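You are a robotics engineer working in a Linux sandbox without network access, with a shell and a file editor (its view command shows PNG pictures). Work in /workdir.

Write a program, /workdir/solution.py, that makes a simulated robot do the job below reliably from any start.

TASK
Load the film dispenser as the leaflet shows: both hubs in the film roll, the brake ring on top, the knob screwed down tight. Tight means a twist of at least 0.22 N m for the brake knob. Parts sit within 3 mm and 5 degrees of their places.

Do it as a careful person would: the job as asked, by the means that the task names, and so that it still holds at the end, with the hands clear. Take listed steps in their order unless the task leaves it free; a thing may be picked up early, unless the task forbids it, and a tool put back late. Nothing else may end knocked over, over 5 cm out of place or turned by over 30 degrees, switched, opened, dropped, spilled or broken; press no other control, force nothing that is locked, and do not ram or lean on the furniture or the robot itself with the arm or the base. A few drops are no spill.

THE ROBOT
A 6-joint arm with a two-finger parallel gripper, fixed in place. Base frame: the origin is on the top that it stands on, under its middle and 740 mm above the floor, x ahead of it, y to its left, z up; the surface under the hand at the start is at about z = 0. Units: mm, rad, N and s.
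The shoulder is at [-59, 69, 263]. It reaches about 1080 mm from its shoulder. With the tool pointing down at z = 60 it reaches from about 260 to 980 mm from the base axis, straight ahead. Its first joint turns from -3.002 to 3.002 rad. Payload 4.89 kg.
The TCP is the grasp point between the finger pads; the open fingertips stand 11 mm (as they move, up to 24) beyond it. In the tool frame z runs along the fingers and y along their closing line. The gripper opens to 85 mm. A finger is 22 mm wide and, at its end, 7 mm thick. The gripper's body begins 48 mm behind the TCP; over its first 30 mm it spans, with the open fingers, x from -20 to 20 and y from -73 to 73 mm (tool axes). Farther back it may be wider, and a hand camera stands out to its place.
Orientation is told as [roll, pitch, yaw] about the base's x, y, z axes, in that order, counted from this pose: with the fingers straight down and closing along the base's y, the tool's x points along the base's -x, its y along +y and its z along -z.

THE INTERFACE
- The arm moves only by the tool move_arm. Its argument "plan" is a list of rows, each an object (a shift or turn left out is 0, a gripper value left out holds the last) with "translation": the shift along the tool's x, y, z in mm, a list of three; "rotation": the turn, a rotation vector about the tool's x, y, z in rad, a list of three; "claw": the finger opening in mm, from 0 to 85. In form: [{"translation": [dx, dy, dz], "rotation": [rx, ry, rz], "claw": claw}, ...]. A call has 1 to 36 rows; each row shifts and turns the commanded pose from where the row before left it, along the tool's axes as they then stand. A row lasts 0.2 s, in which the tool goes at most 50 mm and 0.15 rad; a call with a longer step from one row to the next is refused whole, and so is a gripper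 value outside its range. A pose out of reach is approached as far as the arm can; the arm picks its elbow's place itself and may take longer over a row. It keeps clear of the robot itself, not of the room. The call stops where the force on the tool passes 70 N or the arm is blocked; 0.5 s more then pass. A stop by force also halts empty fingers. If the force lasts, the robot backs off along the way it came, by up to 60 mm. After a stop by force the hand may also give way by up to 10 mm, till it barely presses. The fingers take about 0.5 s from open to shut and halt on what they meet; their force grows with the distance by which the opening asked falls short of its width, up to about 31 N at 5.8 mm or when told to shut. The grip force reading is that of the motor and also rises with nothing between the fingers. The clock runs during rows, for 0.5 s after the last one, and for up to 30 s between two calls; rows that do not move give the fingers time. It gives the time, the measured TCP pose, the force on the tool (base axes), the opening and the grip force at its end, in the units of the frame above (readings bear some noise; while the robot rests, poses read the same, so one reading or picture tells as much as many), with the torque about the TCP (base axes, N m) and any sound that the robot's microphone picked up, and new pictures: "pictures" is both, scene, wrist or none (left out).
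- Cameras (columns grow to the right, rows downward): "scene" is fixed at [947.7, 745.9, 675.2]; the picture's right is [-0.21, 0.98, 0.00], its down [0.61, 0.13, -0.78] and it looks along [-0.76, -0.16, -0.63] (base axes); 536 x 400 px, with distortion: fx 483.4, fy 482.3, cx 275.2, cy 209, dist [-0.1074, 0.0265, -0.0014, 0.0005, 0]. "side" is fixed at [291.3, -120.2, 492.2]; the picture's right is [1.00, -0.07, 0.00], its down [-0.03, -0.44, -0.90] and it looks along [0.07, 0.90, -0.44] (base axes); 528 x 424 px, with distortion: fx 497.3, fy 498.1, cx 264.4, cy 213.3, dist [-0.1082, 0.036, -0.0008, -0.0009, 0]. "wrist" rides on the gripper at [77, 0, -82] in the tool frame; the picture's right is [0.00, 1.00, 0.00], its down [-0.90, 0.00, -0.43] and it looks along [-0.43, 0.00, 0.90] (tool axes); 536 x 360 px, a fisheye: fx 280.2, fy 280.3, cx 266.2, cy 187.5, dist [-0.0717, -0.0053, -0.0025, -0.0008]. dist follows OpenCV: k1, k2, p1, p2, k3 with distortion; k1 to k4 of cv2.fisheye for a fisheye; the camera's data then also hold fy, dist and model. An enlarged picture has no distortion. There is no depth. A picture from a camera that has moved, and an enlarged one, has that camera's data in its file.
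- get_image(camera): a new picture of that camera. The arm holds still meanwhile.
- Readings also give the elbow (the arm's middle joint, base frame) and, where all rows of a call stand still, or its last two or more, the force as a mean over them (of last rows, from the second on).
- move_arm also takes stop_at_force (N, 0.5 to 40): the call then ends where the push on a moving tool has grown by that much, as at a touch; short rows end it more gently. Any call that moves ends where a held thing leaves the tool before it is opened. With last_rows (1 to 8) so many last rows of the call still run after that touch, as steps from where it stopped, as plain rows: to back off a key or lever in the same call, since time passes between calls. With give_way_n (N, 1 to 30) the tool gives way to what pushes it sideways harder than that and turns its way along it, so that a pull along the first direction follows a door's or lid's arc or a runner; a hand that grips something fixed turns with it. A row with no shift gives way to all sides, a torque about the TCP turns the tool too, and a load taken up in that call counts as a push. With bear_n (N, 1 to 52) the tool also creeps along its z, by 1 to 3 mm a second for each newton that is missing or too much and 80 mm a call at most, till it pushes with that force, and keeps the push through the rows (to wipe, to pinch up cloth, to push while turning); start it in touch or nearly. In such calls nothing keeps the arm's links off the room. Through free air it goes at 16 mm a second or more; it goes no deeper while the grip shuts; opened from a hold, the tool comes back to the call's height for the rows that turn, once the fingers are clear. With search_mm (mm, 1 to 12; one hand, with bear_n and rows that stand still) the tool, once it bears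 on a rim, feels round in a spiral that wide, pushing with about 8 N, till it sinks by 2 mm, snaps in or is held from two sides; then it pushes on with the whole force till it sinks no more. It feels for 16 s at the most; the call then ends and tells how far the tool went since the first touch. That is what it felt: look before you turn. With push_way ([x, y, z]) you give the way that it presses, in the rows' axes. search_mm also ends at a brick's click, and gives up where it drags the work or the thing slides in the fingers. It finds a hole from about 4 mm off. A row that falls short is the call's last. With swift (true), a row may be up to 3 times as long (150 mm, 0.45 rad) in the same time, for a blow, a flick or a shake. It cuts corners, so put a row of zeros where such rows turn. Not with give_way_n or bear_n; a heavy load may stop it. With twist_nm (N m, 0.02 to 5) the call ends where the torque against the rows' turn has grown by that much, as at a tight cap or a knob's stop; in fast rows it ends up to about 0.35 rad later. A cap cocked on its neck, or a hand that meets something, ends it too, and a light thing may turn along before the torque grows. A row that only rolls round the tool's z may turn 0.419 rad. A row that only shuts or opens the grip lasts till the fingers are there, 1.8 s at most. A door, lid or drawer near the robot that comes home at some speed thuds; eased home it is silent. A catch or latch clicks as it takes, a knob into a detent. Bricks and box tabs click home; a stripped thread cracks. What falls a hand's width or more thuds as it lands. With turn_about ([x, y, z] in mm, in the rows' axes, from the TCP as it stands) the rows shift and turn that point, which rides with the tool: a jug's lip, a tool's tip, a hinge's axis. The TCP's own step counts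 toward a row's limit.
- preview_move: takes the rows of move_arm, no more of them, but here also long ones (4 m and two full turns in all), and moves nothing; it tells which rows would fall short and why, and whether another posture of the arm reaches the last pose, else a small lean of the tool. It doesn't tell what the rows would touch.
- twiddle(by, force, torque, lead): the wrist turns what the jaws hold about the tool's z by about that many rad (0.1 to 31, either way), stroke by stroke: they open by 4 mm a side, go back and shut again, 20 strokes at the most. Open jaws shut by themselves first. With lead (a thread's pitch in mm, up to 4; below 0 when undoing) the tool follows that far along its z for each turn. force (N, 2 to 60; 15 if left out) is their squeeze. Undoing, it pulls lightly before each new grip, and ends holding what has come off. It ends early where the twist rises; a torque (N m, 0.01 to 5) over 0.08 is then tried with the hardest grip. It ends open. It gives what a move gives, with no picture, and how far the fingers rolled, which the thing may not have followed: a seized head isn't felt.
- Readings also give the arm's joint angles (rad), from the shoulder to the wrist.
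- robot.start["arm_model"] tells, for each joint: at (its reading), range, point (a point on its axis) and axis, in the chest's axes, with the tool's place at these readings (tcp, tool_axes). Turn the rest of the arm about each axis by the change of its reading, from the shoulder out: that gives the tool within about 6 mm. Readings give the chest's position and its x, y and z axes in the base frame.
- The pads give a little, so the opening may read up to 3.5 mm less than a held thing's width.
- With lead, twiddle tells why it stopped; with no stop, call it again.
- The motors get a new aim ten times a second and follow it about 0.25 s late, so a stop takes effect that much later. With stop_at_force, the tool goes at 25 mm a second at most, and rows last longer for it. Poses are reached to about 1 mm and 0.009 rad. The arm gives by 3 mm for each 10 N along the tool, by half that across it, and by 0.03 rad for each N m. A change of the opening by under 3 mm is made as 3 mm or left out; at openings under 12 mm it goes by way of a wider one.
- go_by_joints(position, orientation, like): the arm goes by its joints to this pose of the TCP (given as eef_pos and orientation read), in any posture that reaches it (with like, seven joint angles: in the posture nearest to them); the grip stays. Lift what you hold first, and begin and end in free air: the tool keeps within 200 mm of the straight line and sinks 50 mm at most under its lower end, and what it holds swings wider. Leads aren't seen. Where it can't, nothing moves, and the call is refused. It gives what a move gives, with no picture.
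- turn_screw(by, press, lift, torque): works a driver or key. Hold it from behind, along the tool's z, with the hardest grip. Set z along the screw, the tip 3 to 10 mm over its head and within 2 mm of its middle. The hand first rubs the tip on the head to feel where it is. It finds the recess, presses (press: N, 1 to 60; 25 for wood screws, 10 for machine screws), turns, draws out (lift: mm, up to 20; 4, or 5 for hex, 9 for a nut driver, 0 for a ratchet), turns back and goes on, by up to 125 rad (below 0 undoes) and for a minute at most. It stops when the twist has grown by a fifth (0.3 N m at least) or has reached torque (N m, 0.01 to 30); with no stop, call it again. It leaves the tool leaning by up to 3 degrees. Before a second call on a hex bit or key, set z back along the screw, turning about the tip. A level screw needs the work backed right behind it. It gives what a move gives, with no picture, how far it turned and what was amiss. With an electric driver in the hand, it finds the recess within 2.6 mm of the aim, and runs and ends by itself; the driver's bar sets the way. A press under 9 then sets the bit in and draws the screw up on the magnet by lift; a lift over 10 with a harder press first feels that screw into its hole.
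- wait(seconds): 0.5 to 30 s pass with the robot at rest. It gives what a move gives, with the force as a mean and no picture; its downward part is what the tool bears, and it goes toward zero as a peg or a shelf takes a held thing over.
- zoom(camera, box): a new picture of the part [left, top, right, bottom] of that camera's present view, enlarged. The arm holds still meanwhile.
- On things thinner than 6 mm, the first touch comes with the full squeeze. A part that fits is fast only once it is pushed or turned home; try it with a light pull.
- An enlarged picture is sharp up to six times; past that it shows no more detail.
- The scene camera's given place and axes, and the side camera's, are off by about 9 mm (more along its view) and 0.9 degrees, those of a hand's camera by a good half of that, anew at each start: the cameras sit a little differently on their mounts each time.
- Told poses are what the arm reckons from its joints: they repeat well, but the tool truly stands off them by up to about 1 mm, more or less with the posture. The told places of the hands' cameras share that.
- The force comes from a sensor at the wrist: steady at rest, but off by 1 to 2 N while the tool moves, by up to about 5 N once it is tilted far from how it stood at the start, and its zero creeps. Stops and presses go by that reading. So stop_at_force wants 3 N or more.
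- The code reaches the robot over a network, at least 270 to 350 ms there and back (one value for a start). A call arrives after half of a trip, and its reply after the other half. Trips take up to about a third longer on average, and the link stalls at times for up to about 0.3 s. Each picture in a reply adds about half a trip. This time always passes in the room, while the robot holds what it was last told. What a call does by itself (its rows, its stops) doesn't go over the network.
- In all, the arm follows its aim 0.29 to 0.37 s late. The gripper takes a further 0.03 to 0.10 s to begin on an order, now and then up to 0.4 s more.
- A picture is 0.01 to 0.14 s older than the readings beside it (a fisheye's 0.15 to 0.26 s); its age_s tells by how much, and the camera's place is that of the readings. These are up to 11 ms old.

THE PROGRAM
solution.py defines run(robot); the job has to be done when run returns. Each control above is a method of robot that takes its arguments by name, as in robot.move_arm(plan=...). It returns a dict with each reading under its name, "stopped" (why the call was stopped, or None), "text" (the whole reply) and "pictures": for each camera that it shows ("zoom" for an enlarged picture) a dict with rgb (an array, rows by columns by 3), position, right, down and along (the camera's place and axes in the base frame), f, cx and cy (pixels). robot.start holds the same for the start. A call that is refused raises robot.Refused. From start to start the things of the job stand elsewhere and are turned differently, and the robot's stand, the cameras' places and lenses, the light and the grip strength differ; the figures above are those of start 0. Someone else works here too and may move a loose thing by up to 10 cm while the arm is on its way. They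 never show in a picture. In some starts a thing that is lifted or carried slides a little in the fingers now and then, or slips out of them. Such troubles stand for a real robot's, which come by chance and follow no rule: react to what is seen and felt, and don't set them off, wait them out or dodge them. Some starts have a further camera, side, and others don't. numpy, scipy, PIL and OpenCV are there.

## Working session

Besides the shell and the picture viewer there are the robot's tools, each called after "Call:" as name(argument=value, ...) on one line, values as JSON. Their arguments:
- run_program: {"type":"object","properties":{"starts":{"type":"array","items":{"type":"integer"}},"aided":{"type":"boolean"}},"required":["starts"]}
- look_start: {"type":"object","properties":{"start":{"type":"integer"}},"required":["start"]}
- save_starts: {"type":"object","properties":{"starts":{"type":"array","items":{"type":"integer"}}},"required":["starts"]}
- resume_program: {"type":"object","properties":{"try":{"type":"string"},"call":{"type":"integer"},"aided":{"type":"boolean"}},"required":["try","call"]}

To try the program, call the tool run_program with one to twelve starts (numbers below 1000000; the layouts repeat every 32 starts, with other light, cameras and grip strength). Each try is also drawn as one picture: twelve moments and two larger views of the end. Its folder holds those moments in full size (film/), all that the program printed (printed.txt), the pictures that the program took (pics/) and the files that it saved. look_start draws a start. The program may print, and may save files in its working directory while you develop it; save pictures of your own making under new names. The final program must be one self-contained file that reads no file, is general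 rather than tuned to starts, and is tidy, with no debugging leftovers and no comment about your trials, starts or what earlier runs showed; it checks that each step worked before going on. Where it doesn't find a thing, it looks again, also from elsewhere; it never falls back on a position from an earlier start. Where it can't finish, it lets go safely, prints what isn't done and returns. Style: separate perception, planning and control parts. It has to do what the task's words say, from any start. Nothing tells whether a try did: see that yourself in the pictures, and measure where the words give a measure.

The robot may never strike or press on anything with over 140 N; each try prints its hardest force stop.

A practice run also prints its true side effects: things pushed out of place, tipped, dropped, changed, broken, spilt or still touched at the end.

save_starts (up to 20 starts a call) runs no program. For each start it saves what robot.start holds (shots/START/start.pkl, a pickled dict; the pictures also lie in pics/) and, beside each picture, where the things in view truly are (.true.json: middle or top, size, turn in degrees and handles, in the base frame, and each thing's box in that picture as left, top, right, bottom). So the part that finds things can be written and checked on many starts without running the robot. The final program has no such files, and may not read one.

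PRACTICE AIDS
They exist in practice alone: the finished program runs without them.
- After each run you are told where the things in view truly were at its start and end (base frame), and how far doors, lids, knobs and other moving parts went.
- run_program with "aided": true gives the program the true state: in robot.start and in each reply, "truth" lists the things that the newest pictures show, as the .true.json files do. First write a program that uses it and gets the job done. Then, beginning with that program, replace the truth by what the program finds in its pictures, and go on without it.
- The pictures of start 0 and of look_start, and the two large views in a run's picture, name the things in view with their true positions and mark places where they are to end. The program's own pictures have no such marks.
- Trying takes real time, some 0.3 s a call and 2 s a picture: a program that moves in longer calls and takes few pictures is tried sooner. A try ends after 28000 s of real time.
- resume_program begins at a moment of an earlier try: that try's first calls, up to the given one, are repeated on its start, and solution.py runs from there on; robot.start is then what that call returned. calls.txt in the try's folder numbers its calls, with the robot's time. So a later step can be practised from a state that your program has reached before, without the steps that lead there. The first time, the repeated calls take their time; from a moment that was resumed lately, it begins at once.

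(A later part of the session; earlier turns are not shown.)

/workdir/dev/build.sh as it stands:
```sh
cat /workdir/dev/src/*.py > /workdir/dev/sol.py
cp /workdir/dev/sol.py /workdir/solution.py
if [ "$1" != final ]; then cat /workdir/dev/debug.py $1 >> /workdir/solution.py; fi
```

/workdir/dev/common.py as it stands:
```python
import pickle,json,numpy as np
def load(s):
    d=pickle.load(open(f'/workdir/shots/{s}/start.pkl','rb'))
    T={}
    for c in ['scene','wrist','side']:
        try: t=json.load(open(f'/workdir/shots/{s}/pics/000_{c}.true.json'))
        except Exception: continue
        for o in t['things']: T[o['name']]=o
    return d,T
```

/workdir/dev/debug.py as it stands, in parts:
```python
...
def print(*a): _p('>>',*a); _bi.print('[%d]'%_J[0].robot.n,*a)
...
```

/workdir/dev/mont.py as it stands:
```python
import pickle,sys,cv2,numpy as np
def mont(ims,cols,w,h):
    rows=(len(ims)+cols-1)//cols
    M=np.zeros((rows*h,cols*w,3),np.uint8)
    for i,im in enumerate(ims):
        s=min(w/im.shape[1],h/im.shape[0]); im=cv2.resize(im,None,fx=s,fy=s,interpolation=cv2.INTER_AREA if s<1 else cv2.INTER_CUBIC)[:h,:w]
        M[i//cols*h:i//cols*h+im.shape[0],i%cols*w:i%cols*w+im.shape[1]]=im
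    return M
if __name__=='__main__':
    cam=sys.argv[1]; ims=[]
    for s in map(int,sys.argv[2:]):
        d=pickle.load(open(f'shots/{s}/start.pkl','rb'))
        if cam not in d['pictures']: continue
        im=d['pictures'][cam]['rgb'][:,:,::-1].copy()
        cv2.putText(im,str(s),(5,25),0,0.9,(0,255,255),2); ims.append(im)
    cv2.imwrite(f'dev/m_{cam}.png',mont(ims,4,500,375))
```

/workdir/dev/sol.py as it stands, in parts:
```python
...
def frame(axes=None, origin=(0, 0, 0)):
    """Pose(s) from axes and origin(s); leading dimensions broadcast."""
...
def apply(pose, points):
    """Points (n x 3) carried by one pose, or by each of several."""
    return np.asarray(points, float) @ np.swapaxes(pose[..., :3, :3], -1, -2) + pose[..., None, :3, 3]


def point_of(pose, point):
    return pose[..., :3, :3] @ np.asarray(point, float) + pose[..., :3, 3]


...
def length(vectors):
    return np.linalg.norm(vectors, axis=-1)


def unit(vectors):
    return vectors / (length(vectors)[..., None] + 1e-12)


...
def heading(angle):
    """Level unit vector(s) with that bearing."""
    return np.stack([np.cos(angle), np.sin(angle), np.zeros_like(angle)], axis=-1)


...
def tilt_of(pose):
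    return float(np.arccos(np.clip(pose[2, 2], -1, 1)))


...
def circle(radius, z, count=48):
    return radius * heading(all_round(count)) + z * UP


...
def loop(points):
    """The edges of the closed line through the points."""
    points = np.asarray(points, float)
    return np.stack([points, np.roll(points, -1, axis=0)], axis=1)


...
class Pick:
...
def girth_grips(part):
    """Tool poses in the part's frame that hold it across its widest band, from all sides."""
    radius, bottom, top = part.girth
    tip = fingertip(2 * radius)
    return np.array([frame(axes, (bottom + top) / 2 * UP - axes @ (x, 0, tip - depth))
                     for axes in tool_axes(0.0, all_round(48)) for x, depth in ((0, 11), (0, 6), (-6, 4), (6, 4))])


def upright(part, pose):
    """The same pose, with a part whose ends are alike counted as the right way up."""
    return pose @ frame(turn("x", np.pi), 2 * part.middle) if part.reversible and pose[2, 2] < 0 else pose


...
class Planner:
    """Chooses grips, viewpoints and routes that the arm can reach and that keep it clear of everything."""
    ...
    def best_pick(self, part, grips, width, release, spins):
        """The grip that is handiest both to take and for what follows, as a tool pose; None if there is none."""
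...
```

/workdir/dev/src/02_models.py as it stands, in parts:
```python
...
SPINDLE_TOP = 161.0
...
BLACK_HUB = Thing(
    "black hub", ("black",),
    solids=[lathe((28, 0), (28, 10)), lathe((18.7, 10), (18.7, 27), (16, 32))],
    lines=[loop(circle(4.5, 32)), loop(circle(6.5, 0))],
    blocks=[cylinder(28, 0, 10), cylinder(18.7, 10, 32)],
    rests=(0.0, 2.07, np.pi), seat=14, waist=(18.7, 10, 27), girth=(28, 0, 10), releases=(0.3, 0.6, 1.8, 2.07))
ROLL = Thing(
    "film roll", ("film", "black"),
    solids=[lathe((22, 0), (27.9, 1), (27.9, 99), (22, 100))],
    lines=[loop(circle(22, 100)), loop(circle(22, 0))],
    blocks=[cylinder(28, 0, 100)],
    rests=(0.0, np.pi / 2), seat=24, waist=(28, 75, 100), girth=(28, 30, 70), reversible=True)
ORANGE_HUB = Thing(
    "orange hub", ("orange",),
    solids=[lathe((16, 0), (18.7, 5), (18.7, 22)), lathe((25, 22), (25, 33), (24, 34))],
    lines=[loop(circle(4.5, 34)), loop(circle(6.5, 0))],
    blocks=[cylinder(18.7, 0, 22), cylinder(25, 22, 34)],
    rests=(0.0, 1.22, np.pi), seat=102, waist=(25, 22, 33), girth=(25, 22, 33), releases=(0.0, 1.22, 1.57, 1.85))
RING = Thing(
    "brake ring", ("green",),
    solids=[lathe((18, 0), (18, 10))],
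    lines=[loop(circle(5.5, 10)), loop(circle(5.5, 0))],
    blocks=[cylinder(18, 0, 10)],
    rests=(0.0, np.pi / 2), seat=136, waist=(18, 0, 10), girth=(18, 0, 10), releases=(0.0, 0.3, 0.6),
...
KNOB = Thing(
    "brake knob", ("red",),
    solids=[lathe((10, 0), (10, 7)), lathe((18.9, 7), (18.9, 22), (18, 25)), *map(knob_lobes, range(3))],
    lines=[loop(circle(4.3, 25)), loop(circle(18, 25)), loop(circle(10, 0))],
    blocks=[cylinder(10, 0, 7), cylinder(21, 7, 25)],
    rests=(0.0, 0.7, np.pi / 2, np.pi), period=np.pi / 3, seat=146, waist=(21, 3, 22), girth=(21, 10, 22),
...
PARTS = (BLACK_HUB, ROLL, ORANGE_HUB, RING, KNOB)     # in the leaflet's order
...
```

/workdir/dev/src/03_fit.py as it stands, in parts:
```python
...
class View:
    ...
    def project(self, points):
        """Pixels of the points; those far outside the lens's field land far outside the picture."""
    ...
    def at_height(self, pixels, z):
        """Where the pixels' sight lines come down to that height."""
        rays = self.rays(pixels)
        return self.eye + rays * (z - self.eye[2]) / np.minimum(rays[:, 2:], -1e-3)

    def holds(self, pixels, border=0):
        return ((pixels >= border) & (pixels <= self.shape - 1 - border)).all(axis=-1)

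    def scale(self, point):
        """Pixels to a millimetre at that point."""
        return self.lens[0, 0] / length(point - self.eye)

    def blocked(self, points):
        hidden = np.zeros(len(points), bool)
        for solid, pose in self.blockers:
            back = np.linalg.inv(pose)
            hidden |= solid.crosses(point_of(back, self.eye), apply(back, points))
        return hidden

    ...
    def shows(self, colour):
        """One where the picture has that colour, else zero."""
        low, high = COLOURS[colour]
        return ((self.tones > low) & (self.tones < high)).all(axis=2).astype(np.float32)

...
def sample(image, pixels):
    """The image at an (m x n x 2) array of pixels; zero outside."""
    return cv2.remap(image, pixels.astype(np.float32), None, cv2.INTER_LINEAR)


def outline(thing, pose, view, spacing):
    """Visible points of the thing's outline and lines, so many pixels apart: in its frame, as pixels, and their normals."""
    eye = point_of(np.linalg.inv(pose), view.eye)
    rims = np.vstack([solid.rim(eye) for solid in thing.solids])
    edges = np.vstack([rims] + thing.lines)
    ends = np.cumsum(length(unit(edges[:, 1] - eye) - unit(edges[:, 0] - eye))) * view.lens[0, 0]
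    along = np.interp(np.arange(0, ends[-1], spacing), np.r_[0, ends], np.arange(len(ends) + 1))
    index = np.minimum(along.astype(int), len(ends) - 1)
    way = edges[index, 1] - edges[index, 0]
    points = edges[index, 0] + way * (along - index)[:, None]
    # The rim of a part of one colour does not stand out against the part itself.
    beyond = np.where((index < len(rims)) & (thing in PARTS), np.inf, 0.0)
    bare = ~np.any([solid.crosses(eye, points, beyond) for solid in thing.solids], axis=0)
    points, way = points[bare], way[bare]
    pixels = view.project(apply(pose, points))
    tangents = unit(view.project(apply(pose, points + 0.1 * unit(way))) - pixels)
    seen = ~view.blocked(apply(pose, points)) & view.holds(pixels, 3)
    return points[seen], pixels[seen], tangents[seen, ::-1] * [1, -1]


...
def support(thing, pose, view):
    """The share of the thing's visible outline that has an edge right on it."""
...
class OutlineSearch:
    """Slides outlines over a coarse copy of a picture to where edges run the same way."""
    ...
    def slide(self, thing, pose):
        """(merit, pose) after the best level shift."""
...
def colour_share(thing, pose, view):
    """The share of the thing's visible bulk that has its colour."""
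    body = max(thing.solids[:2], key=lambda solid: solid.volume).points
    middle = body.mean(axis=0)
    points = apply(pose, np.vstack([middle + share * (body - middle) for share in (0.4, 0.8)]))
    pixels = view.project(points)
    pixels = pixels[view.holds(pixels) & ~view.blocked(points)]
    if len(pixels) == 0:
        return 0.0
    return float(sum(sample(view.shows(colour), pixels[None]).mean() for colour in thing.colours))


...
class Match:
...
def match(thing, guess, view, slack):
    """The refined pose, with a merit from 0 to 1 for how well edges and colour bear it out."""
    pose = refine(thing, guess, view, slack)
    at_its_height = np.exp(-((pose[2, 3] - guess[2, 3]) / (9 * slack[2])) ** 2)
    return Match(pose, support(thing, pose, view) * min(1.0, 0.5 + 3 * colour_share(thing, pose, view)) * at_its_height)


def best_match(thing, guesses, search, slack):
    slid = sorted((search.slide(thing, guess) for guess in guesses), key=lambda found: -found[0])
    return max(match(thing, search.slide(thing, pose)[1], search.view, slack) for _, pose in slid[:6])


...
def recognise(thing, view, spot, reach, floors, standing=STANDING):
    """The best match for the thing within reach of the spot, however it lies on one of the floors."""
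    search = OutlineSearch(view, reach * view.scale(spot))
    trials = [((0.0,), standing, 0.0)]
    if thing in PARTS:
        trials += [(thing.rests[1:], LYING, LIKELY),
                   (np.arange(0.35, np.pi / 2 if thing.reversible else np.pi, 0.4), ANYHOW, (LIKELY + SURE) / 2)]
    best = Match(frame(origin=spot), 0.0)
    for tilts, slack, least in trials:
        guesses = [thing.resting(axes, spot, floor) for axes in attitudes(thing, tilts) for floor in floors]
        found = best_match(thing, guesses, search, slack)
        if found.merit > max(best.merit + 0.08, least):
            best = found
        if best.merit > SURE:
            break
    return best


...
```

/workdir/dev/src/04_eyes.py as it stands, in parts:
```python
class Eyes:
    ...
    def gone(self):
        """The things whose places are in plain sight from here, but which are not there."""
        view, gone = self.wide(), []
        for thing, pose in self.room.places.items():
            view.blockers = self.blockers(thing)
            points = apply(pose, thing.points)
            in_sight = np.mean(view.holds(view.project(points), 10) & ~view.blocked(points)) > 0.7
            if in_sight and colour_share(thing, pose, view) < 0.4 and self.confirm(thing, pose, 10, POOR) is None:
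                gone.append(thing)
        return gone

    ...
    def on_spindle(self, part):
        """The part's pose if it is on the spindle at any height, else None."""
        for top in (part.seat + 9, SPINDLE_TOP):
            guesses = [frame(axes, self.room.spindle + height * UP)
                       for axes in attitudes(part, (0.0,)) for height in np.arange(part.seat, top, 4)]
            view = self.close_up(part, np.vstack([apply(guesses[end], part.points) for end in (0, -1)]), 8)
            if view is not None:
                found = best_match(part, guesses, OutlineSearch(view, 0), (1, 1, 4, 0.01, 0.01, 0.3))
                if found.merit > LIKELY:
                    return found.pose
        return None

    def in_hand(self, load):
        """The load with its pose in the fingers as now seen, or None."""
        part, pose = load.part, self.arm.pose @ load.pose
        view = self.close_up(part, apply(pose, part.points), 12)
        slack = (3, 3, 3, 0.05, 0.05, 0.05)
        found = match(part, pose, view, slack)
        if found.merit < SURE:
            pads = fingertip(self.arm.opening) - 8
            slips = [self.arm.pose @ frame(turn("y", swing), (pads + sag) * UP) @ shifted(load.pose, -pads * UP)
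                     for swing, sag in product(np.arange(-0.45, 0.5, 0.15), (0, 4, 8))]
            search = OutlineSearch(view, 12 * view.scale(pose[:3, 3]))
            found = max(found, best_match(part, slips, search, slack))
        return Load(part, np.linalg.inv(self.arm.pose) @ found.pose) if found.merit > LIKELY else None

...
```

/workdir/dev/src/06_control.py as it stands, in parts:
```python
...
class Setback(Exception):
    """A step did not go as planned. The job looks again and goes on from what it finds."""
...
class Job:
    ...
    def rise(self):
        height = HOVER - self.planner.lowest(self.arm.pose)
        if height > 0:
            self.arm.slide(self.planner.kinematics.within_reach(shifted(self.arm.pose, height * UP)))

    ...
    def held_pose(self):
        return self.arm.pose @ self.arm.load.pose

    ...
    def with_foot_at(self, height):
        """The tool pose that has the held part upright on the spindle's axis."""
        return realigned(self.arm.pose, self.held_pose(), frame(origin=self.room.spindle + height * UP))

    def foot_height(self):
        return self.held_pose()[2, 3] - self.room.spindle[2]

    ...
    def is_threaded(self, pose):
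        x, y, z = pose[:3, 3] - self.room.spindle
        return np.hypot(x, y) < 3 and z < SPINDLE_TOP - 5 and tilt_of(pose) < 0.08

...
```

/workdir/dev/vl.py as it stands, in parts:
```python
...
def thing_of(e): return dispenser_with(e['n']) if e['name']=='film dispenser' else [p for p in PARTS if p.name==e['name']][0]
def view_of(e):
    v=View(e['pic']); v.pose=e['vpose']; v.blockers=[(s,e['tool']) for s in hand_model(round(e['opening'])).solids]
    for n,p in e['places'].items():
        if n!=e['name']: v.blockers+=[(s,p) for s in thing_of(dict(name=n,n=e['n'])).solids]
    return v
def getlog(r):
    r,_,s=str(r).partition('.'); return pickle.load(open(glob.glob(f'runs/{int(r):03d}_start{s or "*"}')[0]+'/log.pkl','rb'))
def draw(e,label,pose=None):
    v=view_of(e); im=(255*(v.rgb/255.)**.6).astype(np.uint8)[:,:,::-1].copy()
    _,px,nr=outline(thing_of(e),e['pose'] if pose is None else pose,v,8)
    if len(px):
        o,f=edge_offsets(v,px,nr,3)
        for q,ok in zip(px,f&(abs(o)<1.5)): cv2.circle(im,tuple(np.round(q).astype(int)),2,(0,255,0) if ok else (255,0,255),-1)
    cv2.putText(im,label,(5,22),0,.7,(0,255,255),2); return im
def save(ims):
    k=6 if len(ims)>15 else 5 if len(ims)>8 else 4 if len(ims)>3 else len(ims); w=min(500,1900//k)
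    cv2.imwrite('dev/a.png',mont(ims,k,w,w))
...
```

View /workdir/dev/a.png

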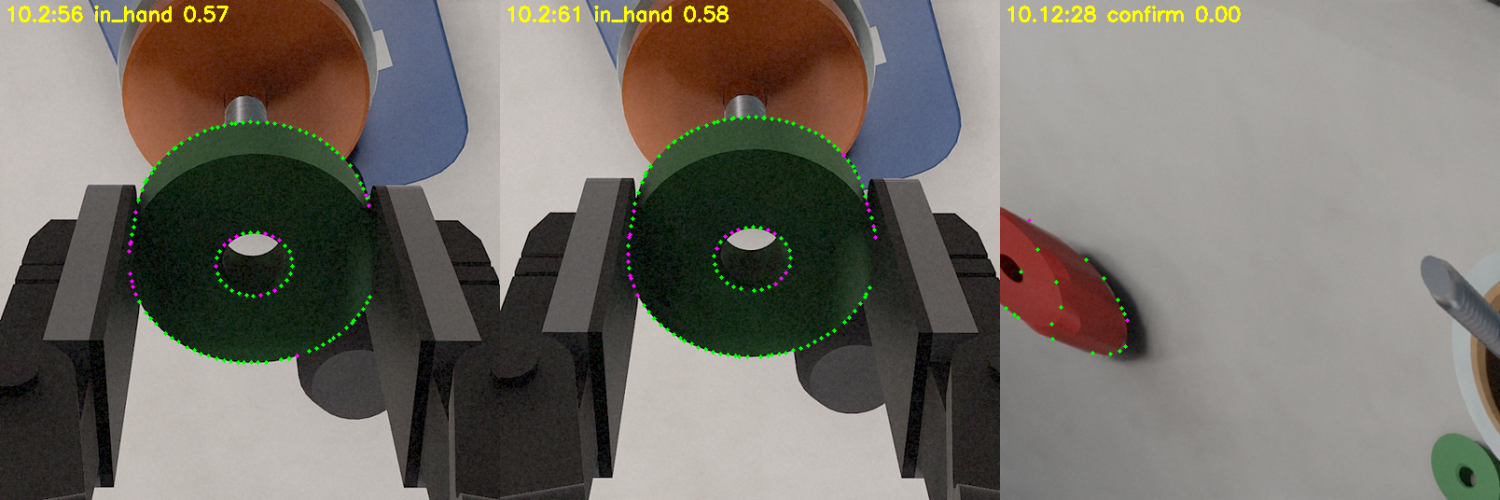

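```bash
cd /workdir; cat > dev/t.py <<'E'
from vl import *
np.set_printoptions(precision=1,suppress=True)
for d in sorted(glob.glob('runs/010_*')+glob.glob('runs/008_*')):
    r=d[5:8]+'.'+d.split('start')[1]
    for i,e in enumerate(getlog(r)):
        if e['name']=='film roll' and e.get('kind')=='examine' and not(r=='010.3' and i>35):
            v=view_of(e); T=e['truth']['stretch film roll']; c=np.array(T['centre']); m=point_of(e['pose'],ROLL.middle)
            spot=v.at_height([v.shape/2],50)[0]
            body=ROLL.solids[0].points; mid=body.mean(0); pts=apply(e['pose'],np.vstack([mid+s*(body-mid) for s in(.4,.8)])); px=v.project(pts)
            off=np.degrees(np.arccos(unit(m-v.eye)@v.pose[:3,2]))
            print(r,i,'m%.2f'%e['merit'],'err%4.0f'%length(m-c),'spot off%4.0f'%length(spot-c),'film %.2f black %.2f white %.2f'%tuple(sample(v.shows(k),px[None]).mean() for k in('film','black','white')),'ang %.0f d %.0f'%(off,length(m-v.eye)))
E
python dev/t.py
```

```text
008.10 12 m0.44 err   5 spot off  60 film 0.76 black 0.03 white 0.80 ang 40 d 545
008.10 13 m0.31 err 404 spot off 469 film 0.00 black 0.62 white 0.38 ang 41 d 593
008.10 14 m0.08 err 760 spot off1200 film 0.00 black 0.24 white 0.74 ang 49 d 762
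008.10 18 m0.42 err   5 spot off  60 film 0.75 black 0.04 white 0.80 ang 40 d 545
008.10 19 m0.30 err 402 spot off 469 film 0.00 black 0.57 white 0.42 ang 41 d 593
008.10 20 m0.00 err 761 spot off1200 film 0.00 black 0.30 white 0.69 ang 49 d 767
008.10 21 m0.19 err 261 spot off 193 film 0.00 black 0.00 white 1.00 ang 62 d 603
008.10 22 m0.04 err 291 spot off 192 film 0.00 black 0.00 white 1.00 ang 65 d 675
008.10 23 m0.00 err 884 spot off 637 film 0.00 black 0.00 white 0.00 ang 71 d 803
008.10 24 m0.91 err   0 spot off  31 film 0.68 black 0.05 white 0.68 ang 41 d 258
008.4 11 m0.62 err  12 spot off  38 film 0.35 black 0.43 white 0.29 ang 36 d 537
008.4 22 m0.02 err 294 spot off 240 film 0.00 black 0.00 white 1.00 ang 64 d 322
008.4 23 m0.17 err 284 spot off 230 film 0.00 black 0.02 white 0.79 ang 64 d 319
008.4 24 m1.00 err   0 spot off  41 film 0.15 black 0.25 white 0.45 ang 4 d 214
008.4 30 m0.90 err   0 spot off  56 film 0.64 black 0.09 white 0.71 ang 32 d 323
008.6 7 m0.58 err  11 spot off  35 film 0.62 black 0.04 white 0.63 ang 53 d 556
008.6 8 m0.14 err 212 spot off 173 film 0.00 black 0.00 white 1.00 ang 62 d 711
008.6 9 m0.58 err 649 spot off 656 film 0.05 black 1.00 white 0.00 ang 38 d 574
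008.6 12 m0.91 err   2 spot off  35 film 0.73 black 0.03 white 0.76 ang 52 d 557
008.6 31 m0.91 err   1 spot off  11 film 0.66 black 0.29 white 0.29 ang 12 d 378
010.0 8 m0.55 err  14 spot off  30 film 0.20 black 0.26 white 0.23 ang 32 d 494
010.0 9 m0.64 err 221 spot off 224 film 0.00 black 0.15 white 0.41 ang 7 d 524
010.0 23 m0.74 err   5 spot off 119 film 0.94 black 0.00 white 0.91 ang 23 d 590
010.1 6 m0.16 err 228 spot off 167 film 0.00 black 0.00 white 1.00 ang 63 d 663
010.1 7 m0.12 err 382 spot off 125 film 0.00 black 0.25 white 0.75 ang 61 d 755
010.1 8 m0.17 err 553 spot off 598 film 0.00 black 0.97 white 0.02 ang 42 d 541
010.1 13 m0.85 err   1 spot off  19 film 0.41 black 0.55 white 0.41 ang 30 d 454
010.11 6 m0.39 err 300 spot off 316 film 0.00 black 0.85 white 0.15 ang 20 d 515
010.11 7 m0.08 err 539 spot off 511 film 0.00 black 0.08 white 0.89 ang 63 d 677
010.11 8 m0.58 err 463 spot off 558 film 0.07 black 0.51 white 0.48 ang 40 d 670
010.11 11 m0.37 err 296 spot off 316 film 0.00 black 0.79 white 0.21 ang 20 d 509
010.11 12 m0.12 err 593 spot off 511 film 0.00 black 0.00 white 1.00 ang 64 d 736
010.11 13 m0.55 err 462 spot off 558 film 0.04 black 0.52 white 0.48 ang 40 d 670
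010.11 14 m1.00 err   0 spot off  27 film 0.32 black 0.46 white 0.34 ang 9 d 358
010.12 6 m0.53 err 159 spot off 129 film 0.00 black 0.97 white 0.03 ang 39 d 477
010.12 7 m0.20 err 391 spot off 426 film 0.00 black 0.00 white 1.00 ang 38 d 651
010.12 8 m0.26 err 417 spot off 448 film 0.00 black 0.21 white 0.57 ang 40 d 676
010.12 11 m0.52 err 160 spot off 129 film 0.00 black 0.96 white 0.03 ang 39 d 476
010.12 12 m0.21 err 391 spot off 426 film 0.00 black 0.00 white 1.00 ang 38 d 651
010.12 13 m0.13 err 223 spot off 176 film 0.00 black 0.00 white 1.00 ang 62 d 723
010.12 14 m0.99 err   1 spot off  34 film 0.27 black 0.49 white 0.31 ang 9 d 367
010.13 6 m0.95 err   1 spot off  38 film 0.35 black 0.00 white 0.68 ang 18 d 455
010.15 6 m0.54 err 317 spot off 338 film 0.00 black 0.82 white 0.18 ang 32 d 497
010.15 7 m0.28 err 469 spot off 435 film 0.00 black 0.11 white 0.00 ang 62 d 666
010.15 8 m0.27 err 573 spot off 577 film 0.00 black 0.08 white 0.21 ang 39 d 670
010.15 11 m0.52 err 318 spot off 338 film 0.00 black 0.83 white 0.17 ang 32 d 498
010.15 12 m0.31 err 462 spot off 435 film 0.00 black 0.25 white 0.00 ang 61 d 665
010.15 13 m0.24 err 580 spot off 578 film 0.00 black 0.14 white 0.00 ang 41 d 679
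010.15 14 m1.00 err   1 spot off  33 film 0.32 black 0.46 white 0.33 ang 9 d 349
010.2 6 m0.16 err 525 spot off 479 film 0.00 black 0.11 white 0.89 ang 64 d 705
010.2 7 m0.40 err 350 spot off 365 film 0.00 black 0.71 white 0.29 ang 28 d 539
010.2 8 m0.21 err 614 spot off 661 film 0.04 black 0.86 white 0.08 ang 41 d 716
010.2 12 m0.17 err 520 spot off 480 film 0.00 black 0.00 white 1.00 ang 62 d 695
010.2 13 m0.38 err 370 spot off 365 film 0.00 black 0.79 white 0.21 ang 29 d 543
010.2 14 m0.94 err   1 spot off  56 film 0.18 black 0.40 white 0.34 ang 41 d 480
010.3 6 m0.56 err   2 spot off  27 film 0.51 black 0.16 white 0.56 ang 8 d 486
010.3 7 m0.17 err 443 spot off 497 film 0.00 black 0.04 white 0.95 ang 29 d 760
010.3 8 m0.31 err 423 spot off 448 film 0.00 black 0.08 white 0.14 ang 26 d 739
010.3 13 m0.77 err   2 spot off 177 film 0.90 black 0.00 white 0.91 ang 45 d 554
010.3 29 m0.38 err 657 spot off 684 film 0.01 black 0.12 white 0.41 ang 67 d 431
010.3 30 m0.26 err 405 spot off 295 film 0.02 black 0.04 white 0.37 ang 50 d 539
010.3 31 m0.92 err   2 spot off  60 film 1.00 black 0.05 white 0.94 ang 40 d 810
010.3 32 m0.78 err 651 spot off 684 film 0.00 black 0.24 white 0.34 ang 66 d 458
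010.3 33 m0.78 err 651 spot off 684 film 0.00 black 0.24 white 0.34 ang 66 d 458
010.3 34 m0.42 err 657 spot off 684 film 0.01 black 0.12 white 0.40 ang 67 d 432
010.3 35 m0.26 err 405 spot off 295 film 0.01 black 0.04 white 0.37 ang 50 d 539
010.5 6 m0.86 err   1 spot off  44 film 0.70 black 0.04 white 0.72 ang 45 d 512
010.7 7 m0.17 err 683 spot off 782 film 0.00 black 0.00 white 1.00 ang 21 d 700
010.7 8 m0.06 err 429 spot off 334 film 0.00 black 0.00 white 0.91 ang 66 d 572
010.7 9 m0.11 err 366 spot off 324 film 0.00 black 0.00 white 1.00 ang 65 d 549
010.7 17 m0.86 err   1 spot off  60 film 0.66 black 0.09 white 0.70 ang 27 d 329
010.8 7 m0.51 err  11 spot off  49 film 0.69 black 0.00 white 0.75 ang 60 d 646
010.8 8 m0.37 err  48 spot off  57 film 0.64 black 0.00 white 0.67 ang 60 d 681
010.8 9 m0.11 err 255 spot off  35 film 0.00 black 0.00 white 1.00 ang 62 d 807
010.8 12 m0.56 err  11 spot off  50 film 0.72 black 0.00 white 0.77 ang 60 d 626
010.8 13 m0.36 err  48 spot off  57 film 0.64 black 0.00 white 0.67 ang 60 d 681
010.8 14 m0.10 err 255 spot off  35 film 0.00 black 0.10 white 0.90 ang 63 d 791
010.8 15 m0.50 err 605 spot off 567 film 0.00 black 1.00 white 0.00 ang 38 d 443
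010.8 16 m0.00 err 139 spot off 207 film 0.00 black 0.00 white 0.00 ang 72 d 969
010.8 17 m0.22 err 290 spot off 252 film 0.00 black 0.00 white 1.00 ang 61 d 635
010.8 18 m0.47 err  52 spot off  25 film 0.16 black 0.00 white 0.61 ang 24 d 457
010.8 19 m0.41 err 548 spot off 587 film 0.00 black 0.62 white 0.34 ang 52 d 524
010.8 20 m0.00 err1138 spot off1929 film 0.03 black 0.14 white 0.85 ang 61 d 1124
010.8 21 m0.50 err 355 spot off 348 film 0.17 black 0.92 white 0.08 ang 14 d 449
010.8 22 m0.52 err 353 spot off 377 film 0.13 black 0.92 white 0.08 ang 14 d 445
010.8 23 m0.55 err  16 spot off  33 film 0.08 black 0.38 white 0.14 ang 41 d 419
010.8 24 m0.86 err   3 spot off  41 film 0.88 black 0.02 white 0.88 ang 37 d 432
010.9 8 m0.52 err  15 spot off  53 film 0.32 black 0.13 white 0.34 ang 49 d 517
010.9 9 m0.17 err 421 spot off 595 film 0.00 black 0.00 white 1.00 ang 41 d 654
010.9 10 m0.05 err 673 spot off 611 film 0.00 black 0.00 white 1.00 ang 64 d 696
010.9 13 m0.43 err  14 spot off  53 film 0.48 black 0.03 white 0.62 ang 47 d 510
010.9 14 m0.12 err 670 spot off 611 film 0.00 black 0.00 white 1.00 ang 63 d 691
010.9 15 m0.19 err 555 spot off 610 film 0.00 black 0.04 white 0.96 ang 41 d 740
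010.9 16 m1.00 err   1 spot off  39 film 0.12 black 0.52 white 0.28 ang 11 d 357
```

```bash
cd /workdir; python dev/vl.py 8.10:12 8.6:7 10.3:6 10.8:7,23,18 10.9:8 10.11:0
```

```text
(no output)
```

View /workdir/dev/a.png

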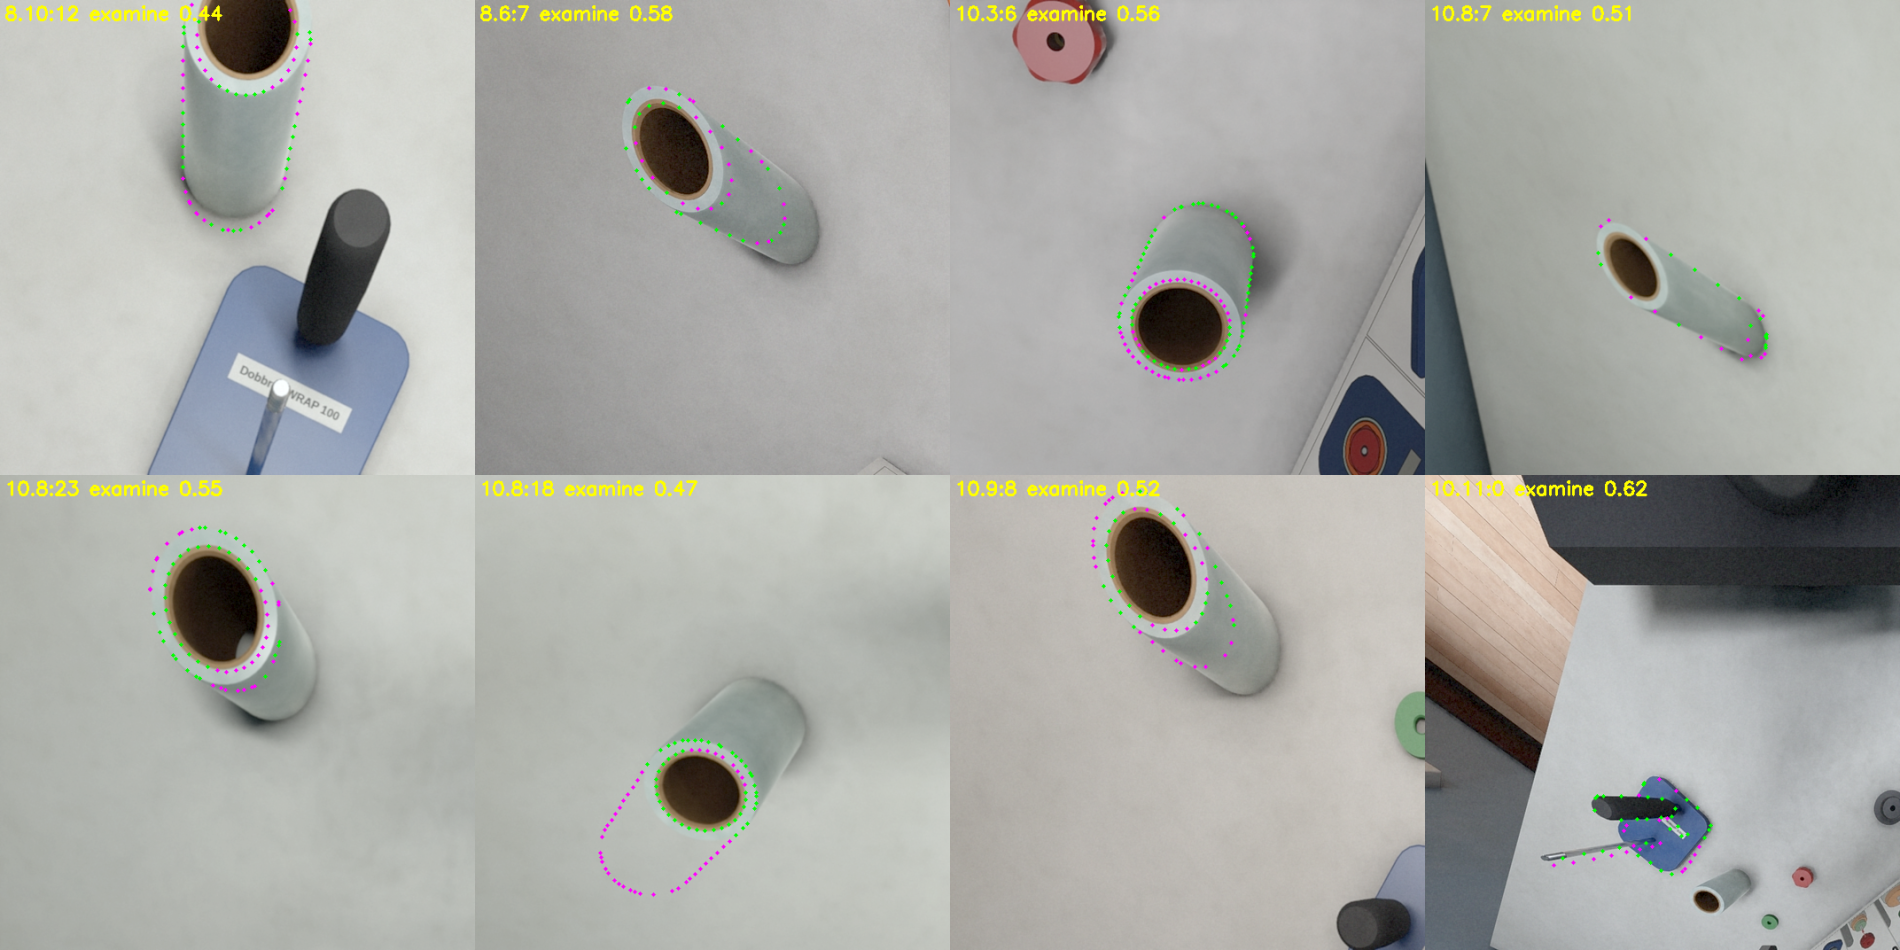

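```bash
cd /workdir; cat > dev/sub.py <<'E'
def sub(f,a,b):
    import glob; p=glob.glob(f'/workdir/dev/src/0{f}*')[0]; s=open(p).read(); assert s.count(a)==1,(f,a,s.count(a)); open(p,'w').write(s.replace(a,b))
E
PYTHONPATH=dev python - <<'E'
from sub import sub
sub(2,"lines=[loop(circle(22, 100)), loop(circle(22, 0))]","lines=[loop(circle(radius, z)) for radius in (19, 22) for z in (0, 100)]")
sub(3,'''        """Pixels to a millimetre at that point."""
        return self.lens[0, 0] / length(point - self.eye)
''','''        """Pixels to a millimetre at that point."""
        sight = point - self.eye
        return self.lens[0, 0] / (length(sight) if self.fisheye else max(sight @ self.pose[:3, 2], length(sight) / 4))

    def sees(self, points, border=0):
        return self.holds(self.project(points), border) & ~self.blocked(points)
''')
sub(3,'''    ends = np.cumsum(length(unit(edges[:, 1] - eye) - unit(edges[:, 0] - eye))) * view.lens[0, 0]
''','''    per_radian = view.scale(point_of(pose, thing.middle)) * length(thing.middle - eye)
    ends = np.cumsum(length(unit(edges[:, 1] - eye) - unit(edges[:, 0] - eye))) * per_radian
''')
sub(3,"    seen = ~view.blocked(apply(pose, points)) & view.holds(pixels, 3)\n","    seen = view.sees(apply(pose, points), 3)\n")
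sub(3,'''    pixels = view.project(points)
    pixels = pixels[view.holds(pixels) & ~view.blocked(points)]
    if len(pixels) == 0:
        return 0.0
    return float(sum(sample(view.shows(colour), pixels[None]).mean() for colour in thing.colours))
''','''    pixels = view.project(points)[view.sees(points)]
    return float(sample(view.shows(thing.colours[0]), pixels[None]).mean()) if len(pixels) else 0.0


def share_in_sight(thing, pose, view):
    return float(view.sees(apply(pose, thing.points)).mean())
''')
sub(3,'''for how well edges and colour bear it out."""''','''for how well the picture's edges bear it out."""''')
sub(3,'''support(thing, pose, view) * min(1.0, 0.5 + 3 * colour_share(thing, pose, view)) * at_its_height)''','''support(thing, pose, view) * at_its_height)''')
sub(3,'''def best_match(thing, guesses, search, slack):
''','''def matches(thing, guesses, search, slack):
    """The matches that come of the most promising guesses."""
''')
sub(3,'''    return max(match(thing, search.slide(thing, pose)[1], search.view, slack) for _, pose in slid[:6])
''','''    return [match(thing, search.slide(thing, pose)[1], search.view, slack) for _, pose in slid[:6]]


def discounted(thing, found, view):
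    """The match, with less merit if the thing's colour is lacking or most of it would be hidden."""
    colour, sight = colour_share(thing, found.pose, view), share_in_sight(thing, found.pose, view)
    return Match(found.pose, found.merit * min(1.0, 0.6 + 4 * colour) * min(1.0, 0.4 + sight))
''')
sub(3,"found = best_match(thing, guesses, search, slack)","found = max(discounted(thing, found, view) for found in matches(thing, guesses, search, slack))")
sub(4,"found = best_match(part, guesses, OutlineSearch(view, 0), (1, 1, 4, 0.01, 0.01, 0.3))","found = max(matches(part, guesses, OutlineSearch(view, 0), (1, 1, 4, 0.01, 0.01, 0.3)))")
sub(4,"found = max(found, best_match(part, slips, search, slack))","found = max(found, *matches(part, slips, search, slack))")
sub(4,'''            points = apply(pose, thing.points)
            in_sight = np.mean(view.holds(view.project(points), 10) & ~view.blocked(points)) > 0.7
''','''            in_sight = unit(pose[:3, 3] - view.eye) @ view.pose[:3, 2] > 0.7 and share_in_sight(thing, pose, view) > 0.7
''')
E
bash dev/build.sh
cat > dev/bench.py <<'E'
from vl import *
import collections
np.set_printoptions(precision=1,suppress=True)
rng=np.random.default_rng(0); R=collections.defaultdict(list); F=collections.defaultdict(list); ims=[]
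for d in sorted(sum([glob.glob(f'runs/{int(r):03d}_*') for r in sys.argv[2:]],[])):
    r=str(int(d[5:8]))+'.'+d.split('start')[1]
    for i,e in enumerate(getlog(r)):
        if e.get('kind')!='examine' or (r=='10.3' and i>35) or sys.argv[1] not in e['name']: continue
        th=thing_of(e); v=view_of(e); T=e['truth'].get({'film roll':'stretch film roll'}.get(e['name'],e['name']))
        if T is None or th not in PARTS: continue
        c=np.array(T['centre']); spot=v.at_height([v.shape/2],th.middle[2])[0]
        true=share_in_sight(th,frame(origin=c-th.middle),v)>.6
        if true: spot=c+35*heading(rng.uniform(0,7))
        m=recognise(th,v,spot,45,(0.,14.) if T['foot_top_z'][0]>5 else (0.,)); err=length(point_of(m.pose,(th.points.min(0)+th.points.max(0))/2)-c)
        (R if true else F)[th.name].append((round(float(m.merit),2),int(err),f'{r}:{i}'))
        if (true and (m.merit<.75 or err>6)) or (not true and m.merit>.55): ims.append(draw(e,f'{r}:{i} {m.merit:.2f} e{err:.0f}',m.pose))
for k in R: print(k,len(R[k]),sorted(R[k])[:8],'bad',[x for x in R[k] if x[1]>6 and x[0]>.6],'\n   false',len(F[k]),sorted(F[k])[-4:])
if ims: save(ims[:15])
E
time python dev/bench.py " " 8 10
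```

```text
black hub 22 [(0.74, 0, '10.2:25'), (0.82, 1, '10.7:16'), (0.83, 0, '8.4:10'), (0.87, 2, '10.2:20'), (0.91, 1, '10.2:28'), (0.94, 2, '10.12:5'), (0.95, 1, '10.11:5'), (0.97, 0, '10.3:12')] bad [(0.97, 7, '8.10:11')] 
   false 22 [(0.12, 668, '10.0:7'), (0.15, 936, '10.9:5'), (0.19, 246, '10.7:14'), (0.31, 239, '10.7:13')]
film roll 35 [(0.38, 2, '10.1:7'), (0.4, 1, '10.8:8'), (0.69, 0, '10.0:23'), (0.7, 3, '10.8:14'), (0.72, 3, '10.8:9'), (0.73, 3, '10.8:13'), (0.73, 3, '10.8:7'), (0.75, 0, '10.1:6')] bad [] 
   false 59 [(0.19, 173, '10.12:6'), (0.71, 2, '10.8:24'), (0.77, 0, '10.1:13'), (0.78, 18, '10.3:31')]
orange hub 19 [(0.16, 34, '10.9:17'), (0.93, 1, '10.13:7'), (0.93, 1, '8.10:15'), (0.94, 0, '10.0:16'), (0.94, 0, '10.5:9'), (0.94, 0, '8.6:13'), (0.94, 1, '10.8:25'), (0.95, 0, '8.4:12')] bad [] 
   false 0 []
brake ring 19 [(0.86, 0, '10.13:8'), (0.87, 1, '10.5:7'), (0.88, 0, '8.10:16'), (0.9, 1, '10.2:57'), (0.91, 0, '10.0:10'), (0.94, 0, '8.4:13'), (0.95, 0, '10.2:62'), (0.95, 1, '8.6:10')] bad [] 
   false 0 []
brake knob 23 [(0.62, 8, '10.9:12'), (0.79, 0, '10.0:11'), (0.79, 1, '10.8:11'), (0.82, 0, '10.11:10'), (0.84, 1, '10.5:8'), (0.85, 0, '10.1:15'), (0.86, 0, '10.13:9'), (0.86, 2, '10.15:16')] bad [(0.62, 8, '10.9:12')] 
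   false 1 [(0.21, 412, '10.3:10')]
real	1m36.809s
user	1m35.382s
sys	0m0.786s
```

```bash
cd /workdir; PYTHONPATH=dev python - <<'E'
from sub import sub
sub(6,'''        if self.arm.slide(self.with_foot_at(SPINDLE_TOP - 12), 2, stop_at_force=4) and self.foot_height() > SPINDLE_TOP - 5:
            self.arm.missed.append(seated)
            self.rise()
            raise Setback(f"the {part.name} met the tip of the spindle")
''','''        for force in (4, 10):
            self.arm.slide(self.with_foot_at(SPINDLE_TOP - 12), 2, stop_at_force=force)
            if self.is_threaded(self.held_pose()):
                return
        self.arm.missed.append(seated)
        self.rise()
        raise Setback(f"the {part.name} met the tip of the spindle")
''')
E
cat > dev/x_tip.py <<'E'

_pick0=Planner.pick
_WANT={}
def _pick(s,part):
    if not _WANT:
        up=int(abs(_J[0].robot.start['eef_pos'][0]))%2
        print('MODE upside down' if up else 'MODE lying')
        _WANT.update({BLACK_HUB:[1.75,np.pi] if up else [1.75],ROLL:[np.pi/2],ORANGE_HUB:[1.22,2.8] if up else [1.22],RING:[] if up else [np.pi/2],KNOB:[np.pi/2,2.9] if up else [0.7]})
    if _WANT[part]:
        rel=_WANT[part][0]; tilt=tilt_of(upright(part,s.room.places[part]))
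        tool=s.best_pick(part,girth_grips(part),2*part.girth[0],rel,2 if np.sin(tilt)>.85 else 24)
        if tool is not None: return Pick(tool,2*part.girth[0],rel)
        print('cannot upset',part.name); _WANT[part].clear()
    return _pick0(s,part)
Planner.pick=_pick
_sd=Job.set_down
def _set(s,part):
    _sd(s,part)
    if _WANT[part]: print('UPSET',part.name,_WANT[part].pop(0))
Job.set_down=_set
E
bash dev/build.sh dev/x_tip.py; python - <<'E'
import sys; sys.path.insert(0,'dev')
from common import load
print({s:int(abs(load(s)[0]['eef_pos'][0]))%2 for s in range(32)})
E
```

```text
{0: 0, 1: 0, 2: 1, 3: 0, 4: 0, 5: 0, 6: 1, 7: 1, 8: 0, 9: 1, 10: 0, 11: 0, 12: 0, 13: 1, 14: 1, 15: 1, 16: 0, 17: 0, 18: 0, 19: 0, 20: 0, 21: 0, 22: 1, 23: 1, 24: 1, 25: 1, 26: 1, 27: 1, 28: 1, 29: 1, 30: 0, 31: 0}
```

Call:
run_program(starts=[0,5,9,14], aided=true)

```text
start 0: the program ran to its end; ended at 625 s after 267 calls; force stops 0; side effects: none; picture: runs/011_start0/film.png
truly, at the start (base frame, mm): film dispenser middle [212.0, 590.0, 80.0], turned -112.0 degrees; black hub middle [345.0, 788.0, 16.0], turned -149.0 degrees; stretch film roll middle [442.0, 848.0, 50.0], turned 37.0 degrees; orange hub middle [474.0, 748.0, 17.0], turned 67.0 degrees; brake ring middle [147.0, 445.0, 5.0], turned -84.0 degrees; brake knob middle [244.0, 769.0, 13.0], turned 112.0 degrees; leaflet middle [137.0, 895.0, 133.0], turned 43.0 degrees
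truly, at the end (base frame, mm): film dispenser middle [210.0, 589.0, 80.0], turned -110.0 degrees; black hub middle [184.0, 599.0, 30.0], turned 138.0 degrees; stretch film roll middle [184.0, 599.0, 74.0], turned -171.0 degrees; orange hub middle [184.0, 599.0, 119.0], turned 84.0 degrees; brake ring middle [184.0, 599.0, 141.0], turned -81.0 degrees; brake knob middle [184.0, 598.0, 158.0], turned 85.0 degrees; leaflet middle [137.0, 895.0, 133.0], turned 43.0 degrees
[38] MODE lying
[38] cannot upset black hub
[85] UPSET film roll 1.5707963267948966
[151] UPSET orange hub 1.22
[195] cannot upset brake ring
[239] UPSET brake knob 0.7
[267] The dispenser is loaded and its knob is tight.
[267] END t 623.2

start 5: the program ran to its end; ended at 767 s after 311 calls; force stops 0; side effects: none; picture: runs/011_start5/film.png
truly, at the start (base frame, mm): film dispenser middle [266.0, 734.0, 80.0], turned 156.0 degrees; black hub middle [197.0, 495.0, 16.0], turned -67.0 degrees; stretch film roll middle [403.0, 920.0, 50.0], turned 111.0 degrees; orange hub middle [457.0, 611.0, 17.0], turned -117.0 degrees; brake ring middle [346.0, 447.0, 5.0], turned 11.0 degrees; brake knob middle [349.0, 638.0, 13.0], turned 83.0 degrees; leaflet middle [49.0, 832.0, 133.0], turned 45.0 degrees
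truly, at the end (base frame, mm): film dispenser middle [266.0, 733.0, 80.0], turned 155.0 degrees; black hub middle [278.0, 759.0, 30.0], turned -20.0 degrees; stretch film roll middle [278.0, 759.0, 74.0], turned 14.0 degrees; orange hub middle [278.0, 758.0, 119.0], turned -75.0 degrees; brake ring middle [278.0, 759.0, 141.0], turned 28.0 degrees; brake knob middle [277.0, 758.0, 158.0], turned -142.0 degrees; leaflet middle [49.0, 832.0, 133.0], turned 45.0 degrees
[28] MODE lying
[28] cannot upset black hub
[65] Setback: the film roll was not where it had been seen.
[81] UPSET film roll 1.5707963267948966
[95] Setback: the arm did not get to its pose.
[195] UPSET orange hub 1.22
[240] cannot upset brake ring
[283] UPSET brake knob 0.7
[311] The dispenser is loaded and its knob is tight.
[311] END t 765.3

start 9: the program ran to its end; ended at 768 s after 391 calls; force stops 0; side effects: none; picture: runs/011_start9/film.png
truly, at the start (base frame, mm): film dispenser middle [74.0, 560.0, 80.0], turned -35.0 degrees; black hub middle [190.0, 189.0, 16.0], turned -152.0 degrees; stretch film roll middle [272.0, 700.0, 50.0], turned -2.0 degrees; orange hub middle [133.0, 277.0, 17.0], turned -161.0 degrees; brake ring middle [226.0, 581.0, 5.0], turned 87.0 degrees; brake knob middle [266.0, 397.0, 13.0], turned -86.0 degrees; leaflet middle [-141.0, 487.0, 133.0], turned 91.0 degrees
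truly, at the end (base frame, mm): 
[35] MODE upside down
[35] cannot upset black hub
[80] UPSET film roll 1.5707963267948966
[146] UPSET orange hub 1.22
[165] UPSET orange hub 2.8
[271] UPSET brake knob 1.5707963267948966
[289] UPSET brake knob 2.9
[298] Setback: the brake knob was not where it had been seen.
[306] Setback: the brake knob was not where it had been seen.
[314] Setback: the brake knob was not where it had been seen.
[322] Setback: the brake knob was not where it had been seen.
[327] Setback: the brake knob was not where it had been seen.
[335] Setback: the brake knob was not where it had been seen.
[343] Setback: the brake knob was not where it had been seen.
[351] Setback: the brake knob was not where it had been seen.
[359] Setback: the brake knob was not where it had been seen.
[364] Setback: the brake knob was not where it had been seen.
[369] Setback: the brake knob was not where it had been seen.
[377] Setback: the brake knob was not where it had been seen.
[382] Setback: the brake knob was not where it had been seen.
[390] Setback: the brake knob was not where it had been seen.
[391] Not done: brake knob.
[391] END t 767.9

start 14: the program ran to its end; ended at 926 s after 363 calls; force stops 0; side effects: none; picture: runs/011_start14/film.png
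truly, at the start (base frame, mm): film dispenser middle [877.0, 328.0, 80.0], turned -65.0 degrees; black hub middle [641.0, 126.0, 16.0], turned -27.0 degrees; stretch film roll middle [1029.0, 155.0, 50.0], turned 22.0 degrees; orange hub middle [842.0, 184.0, 17.0], turned 120.0 degrees; brake ring middle [755.0, 171.0, 5.0], turned -47.0 degrees; brake knob middle [457.0, 304.0, 13.0], turned 153.0 degrees
truly, at the end (base frame, mm): film dispenser middle [875.0, 327.0, 80.0], turned -65.0 degrees; black hub middle [850.0, 315.0, 30.0], turned -69.0 degrees; stretch film roll middle [850.0, 316.0, 74.0], turned -94.0 degrees; orange hub middle [850.0, 316.0, 119.0], turned 105.0 degrees; brake ring middle [850.0, 316.0, 141.0], turned -30.0 degrees; brake knob middle [850.0, 316.0, 158.0], turned -63.0 degrees; leaflet middle [769.0, 581.0, 133.0], turned 0.0 degrees
[32] MODE upside down
[32] cannot upset black hub
[77] UPSET film roll 1.5707963267948966
[90] Setback: the film roll left the fingers.
[111] Setback: the film roll was not where it had been seen.
[168] Setback: the orange hub left the fingers.
[175] cannot upset orange hub
[279] UPSET brake knob 1.5707963267948966
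[298] UPSET brake knob 2.9
[363] The dispenser is loaded and its knob is tight.
[363] END t 924.8
```

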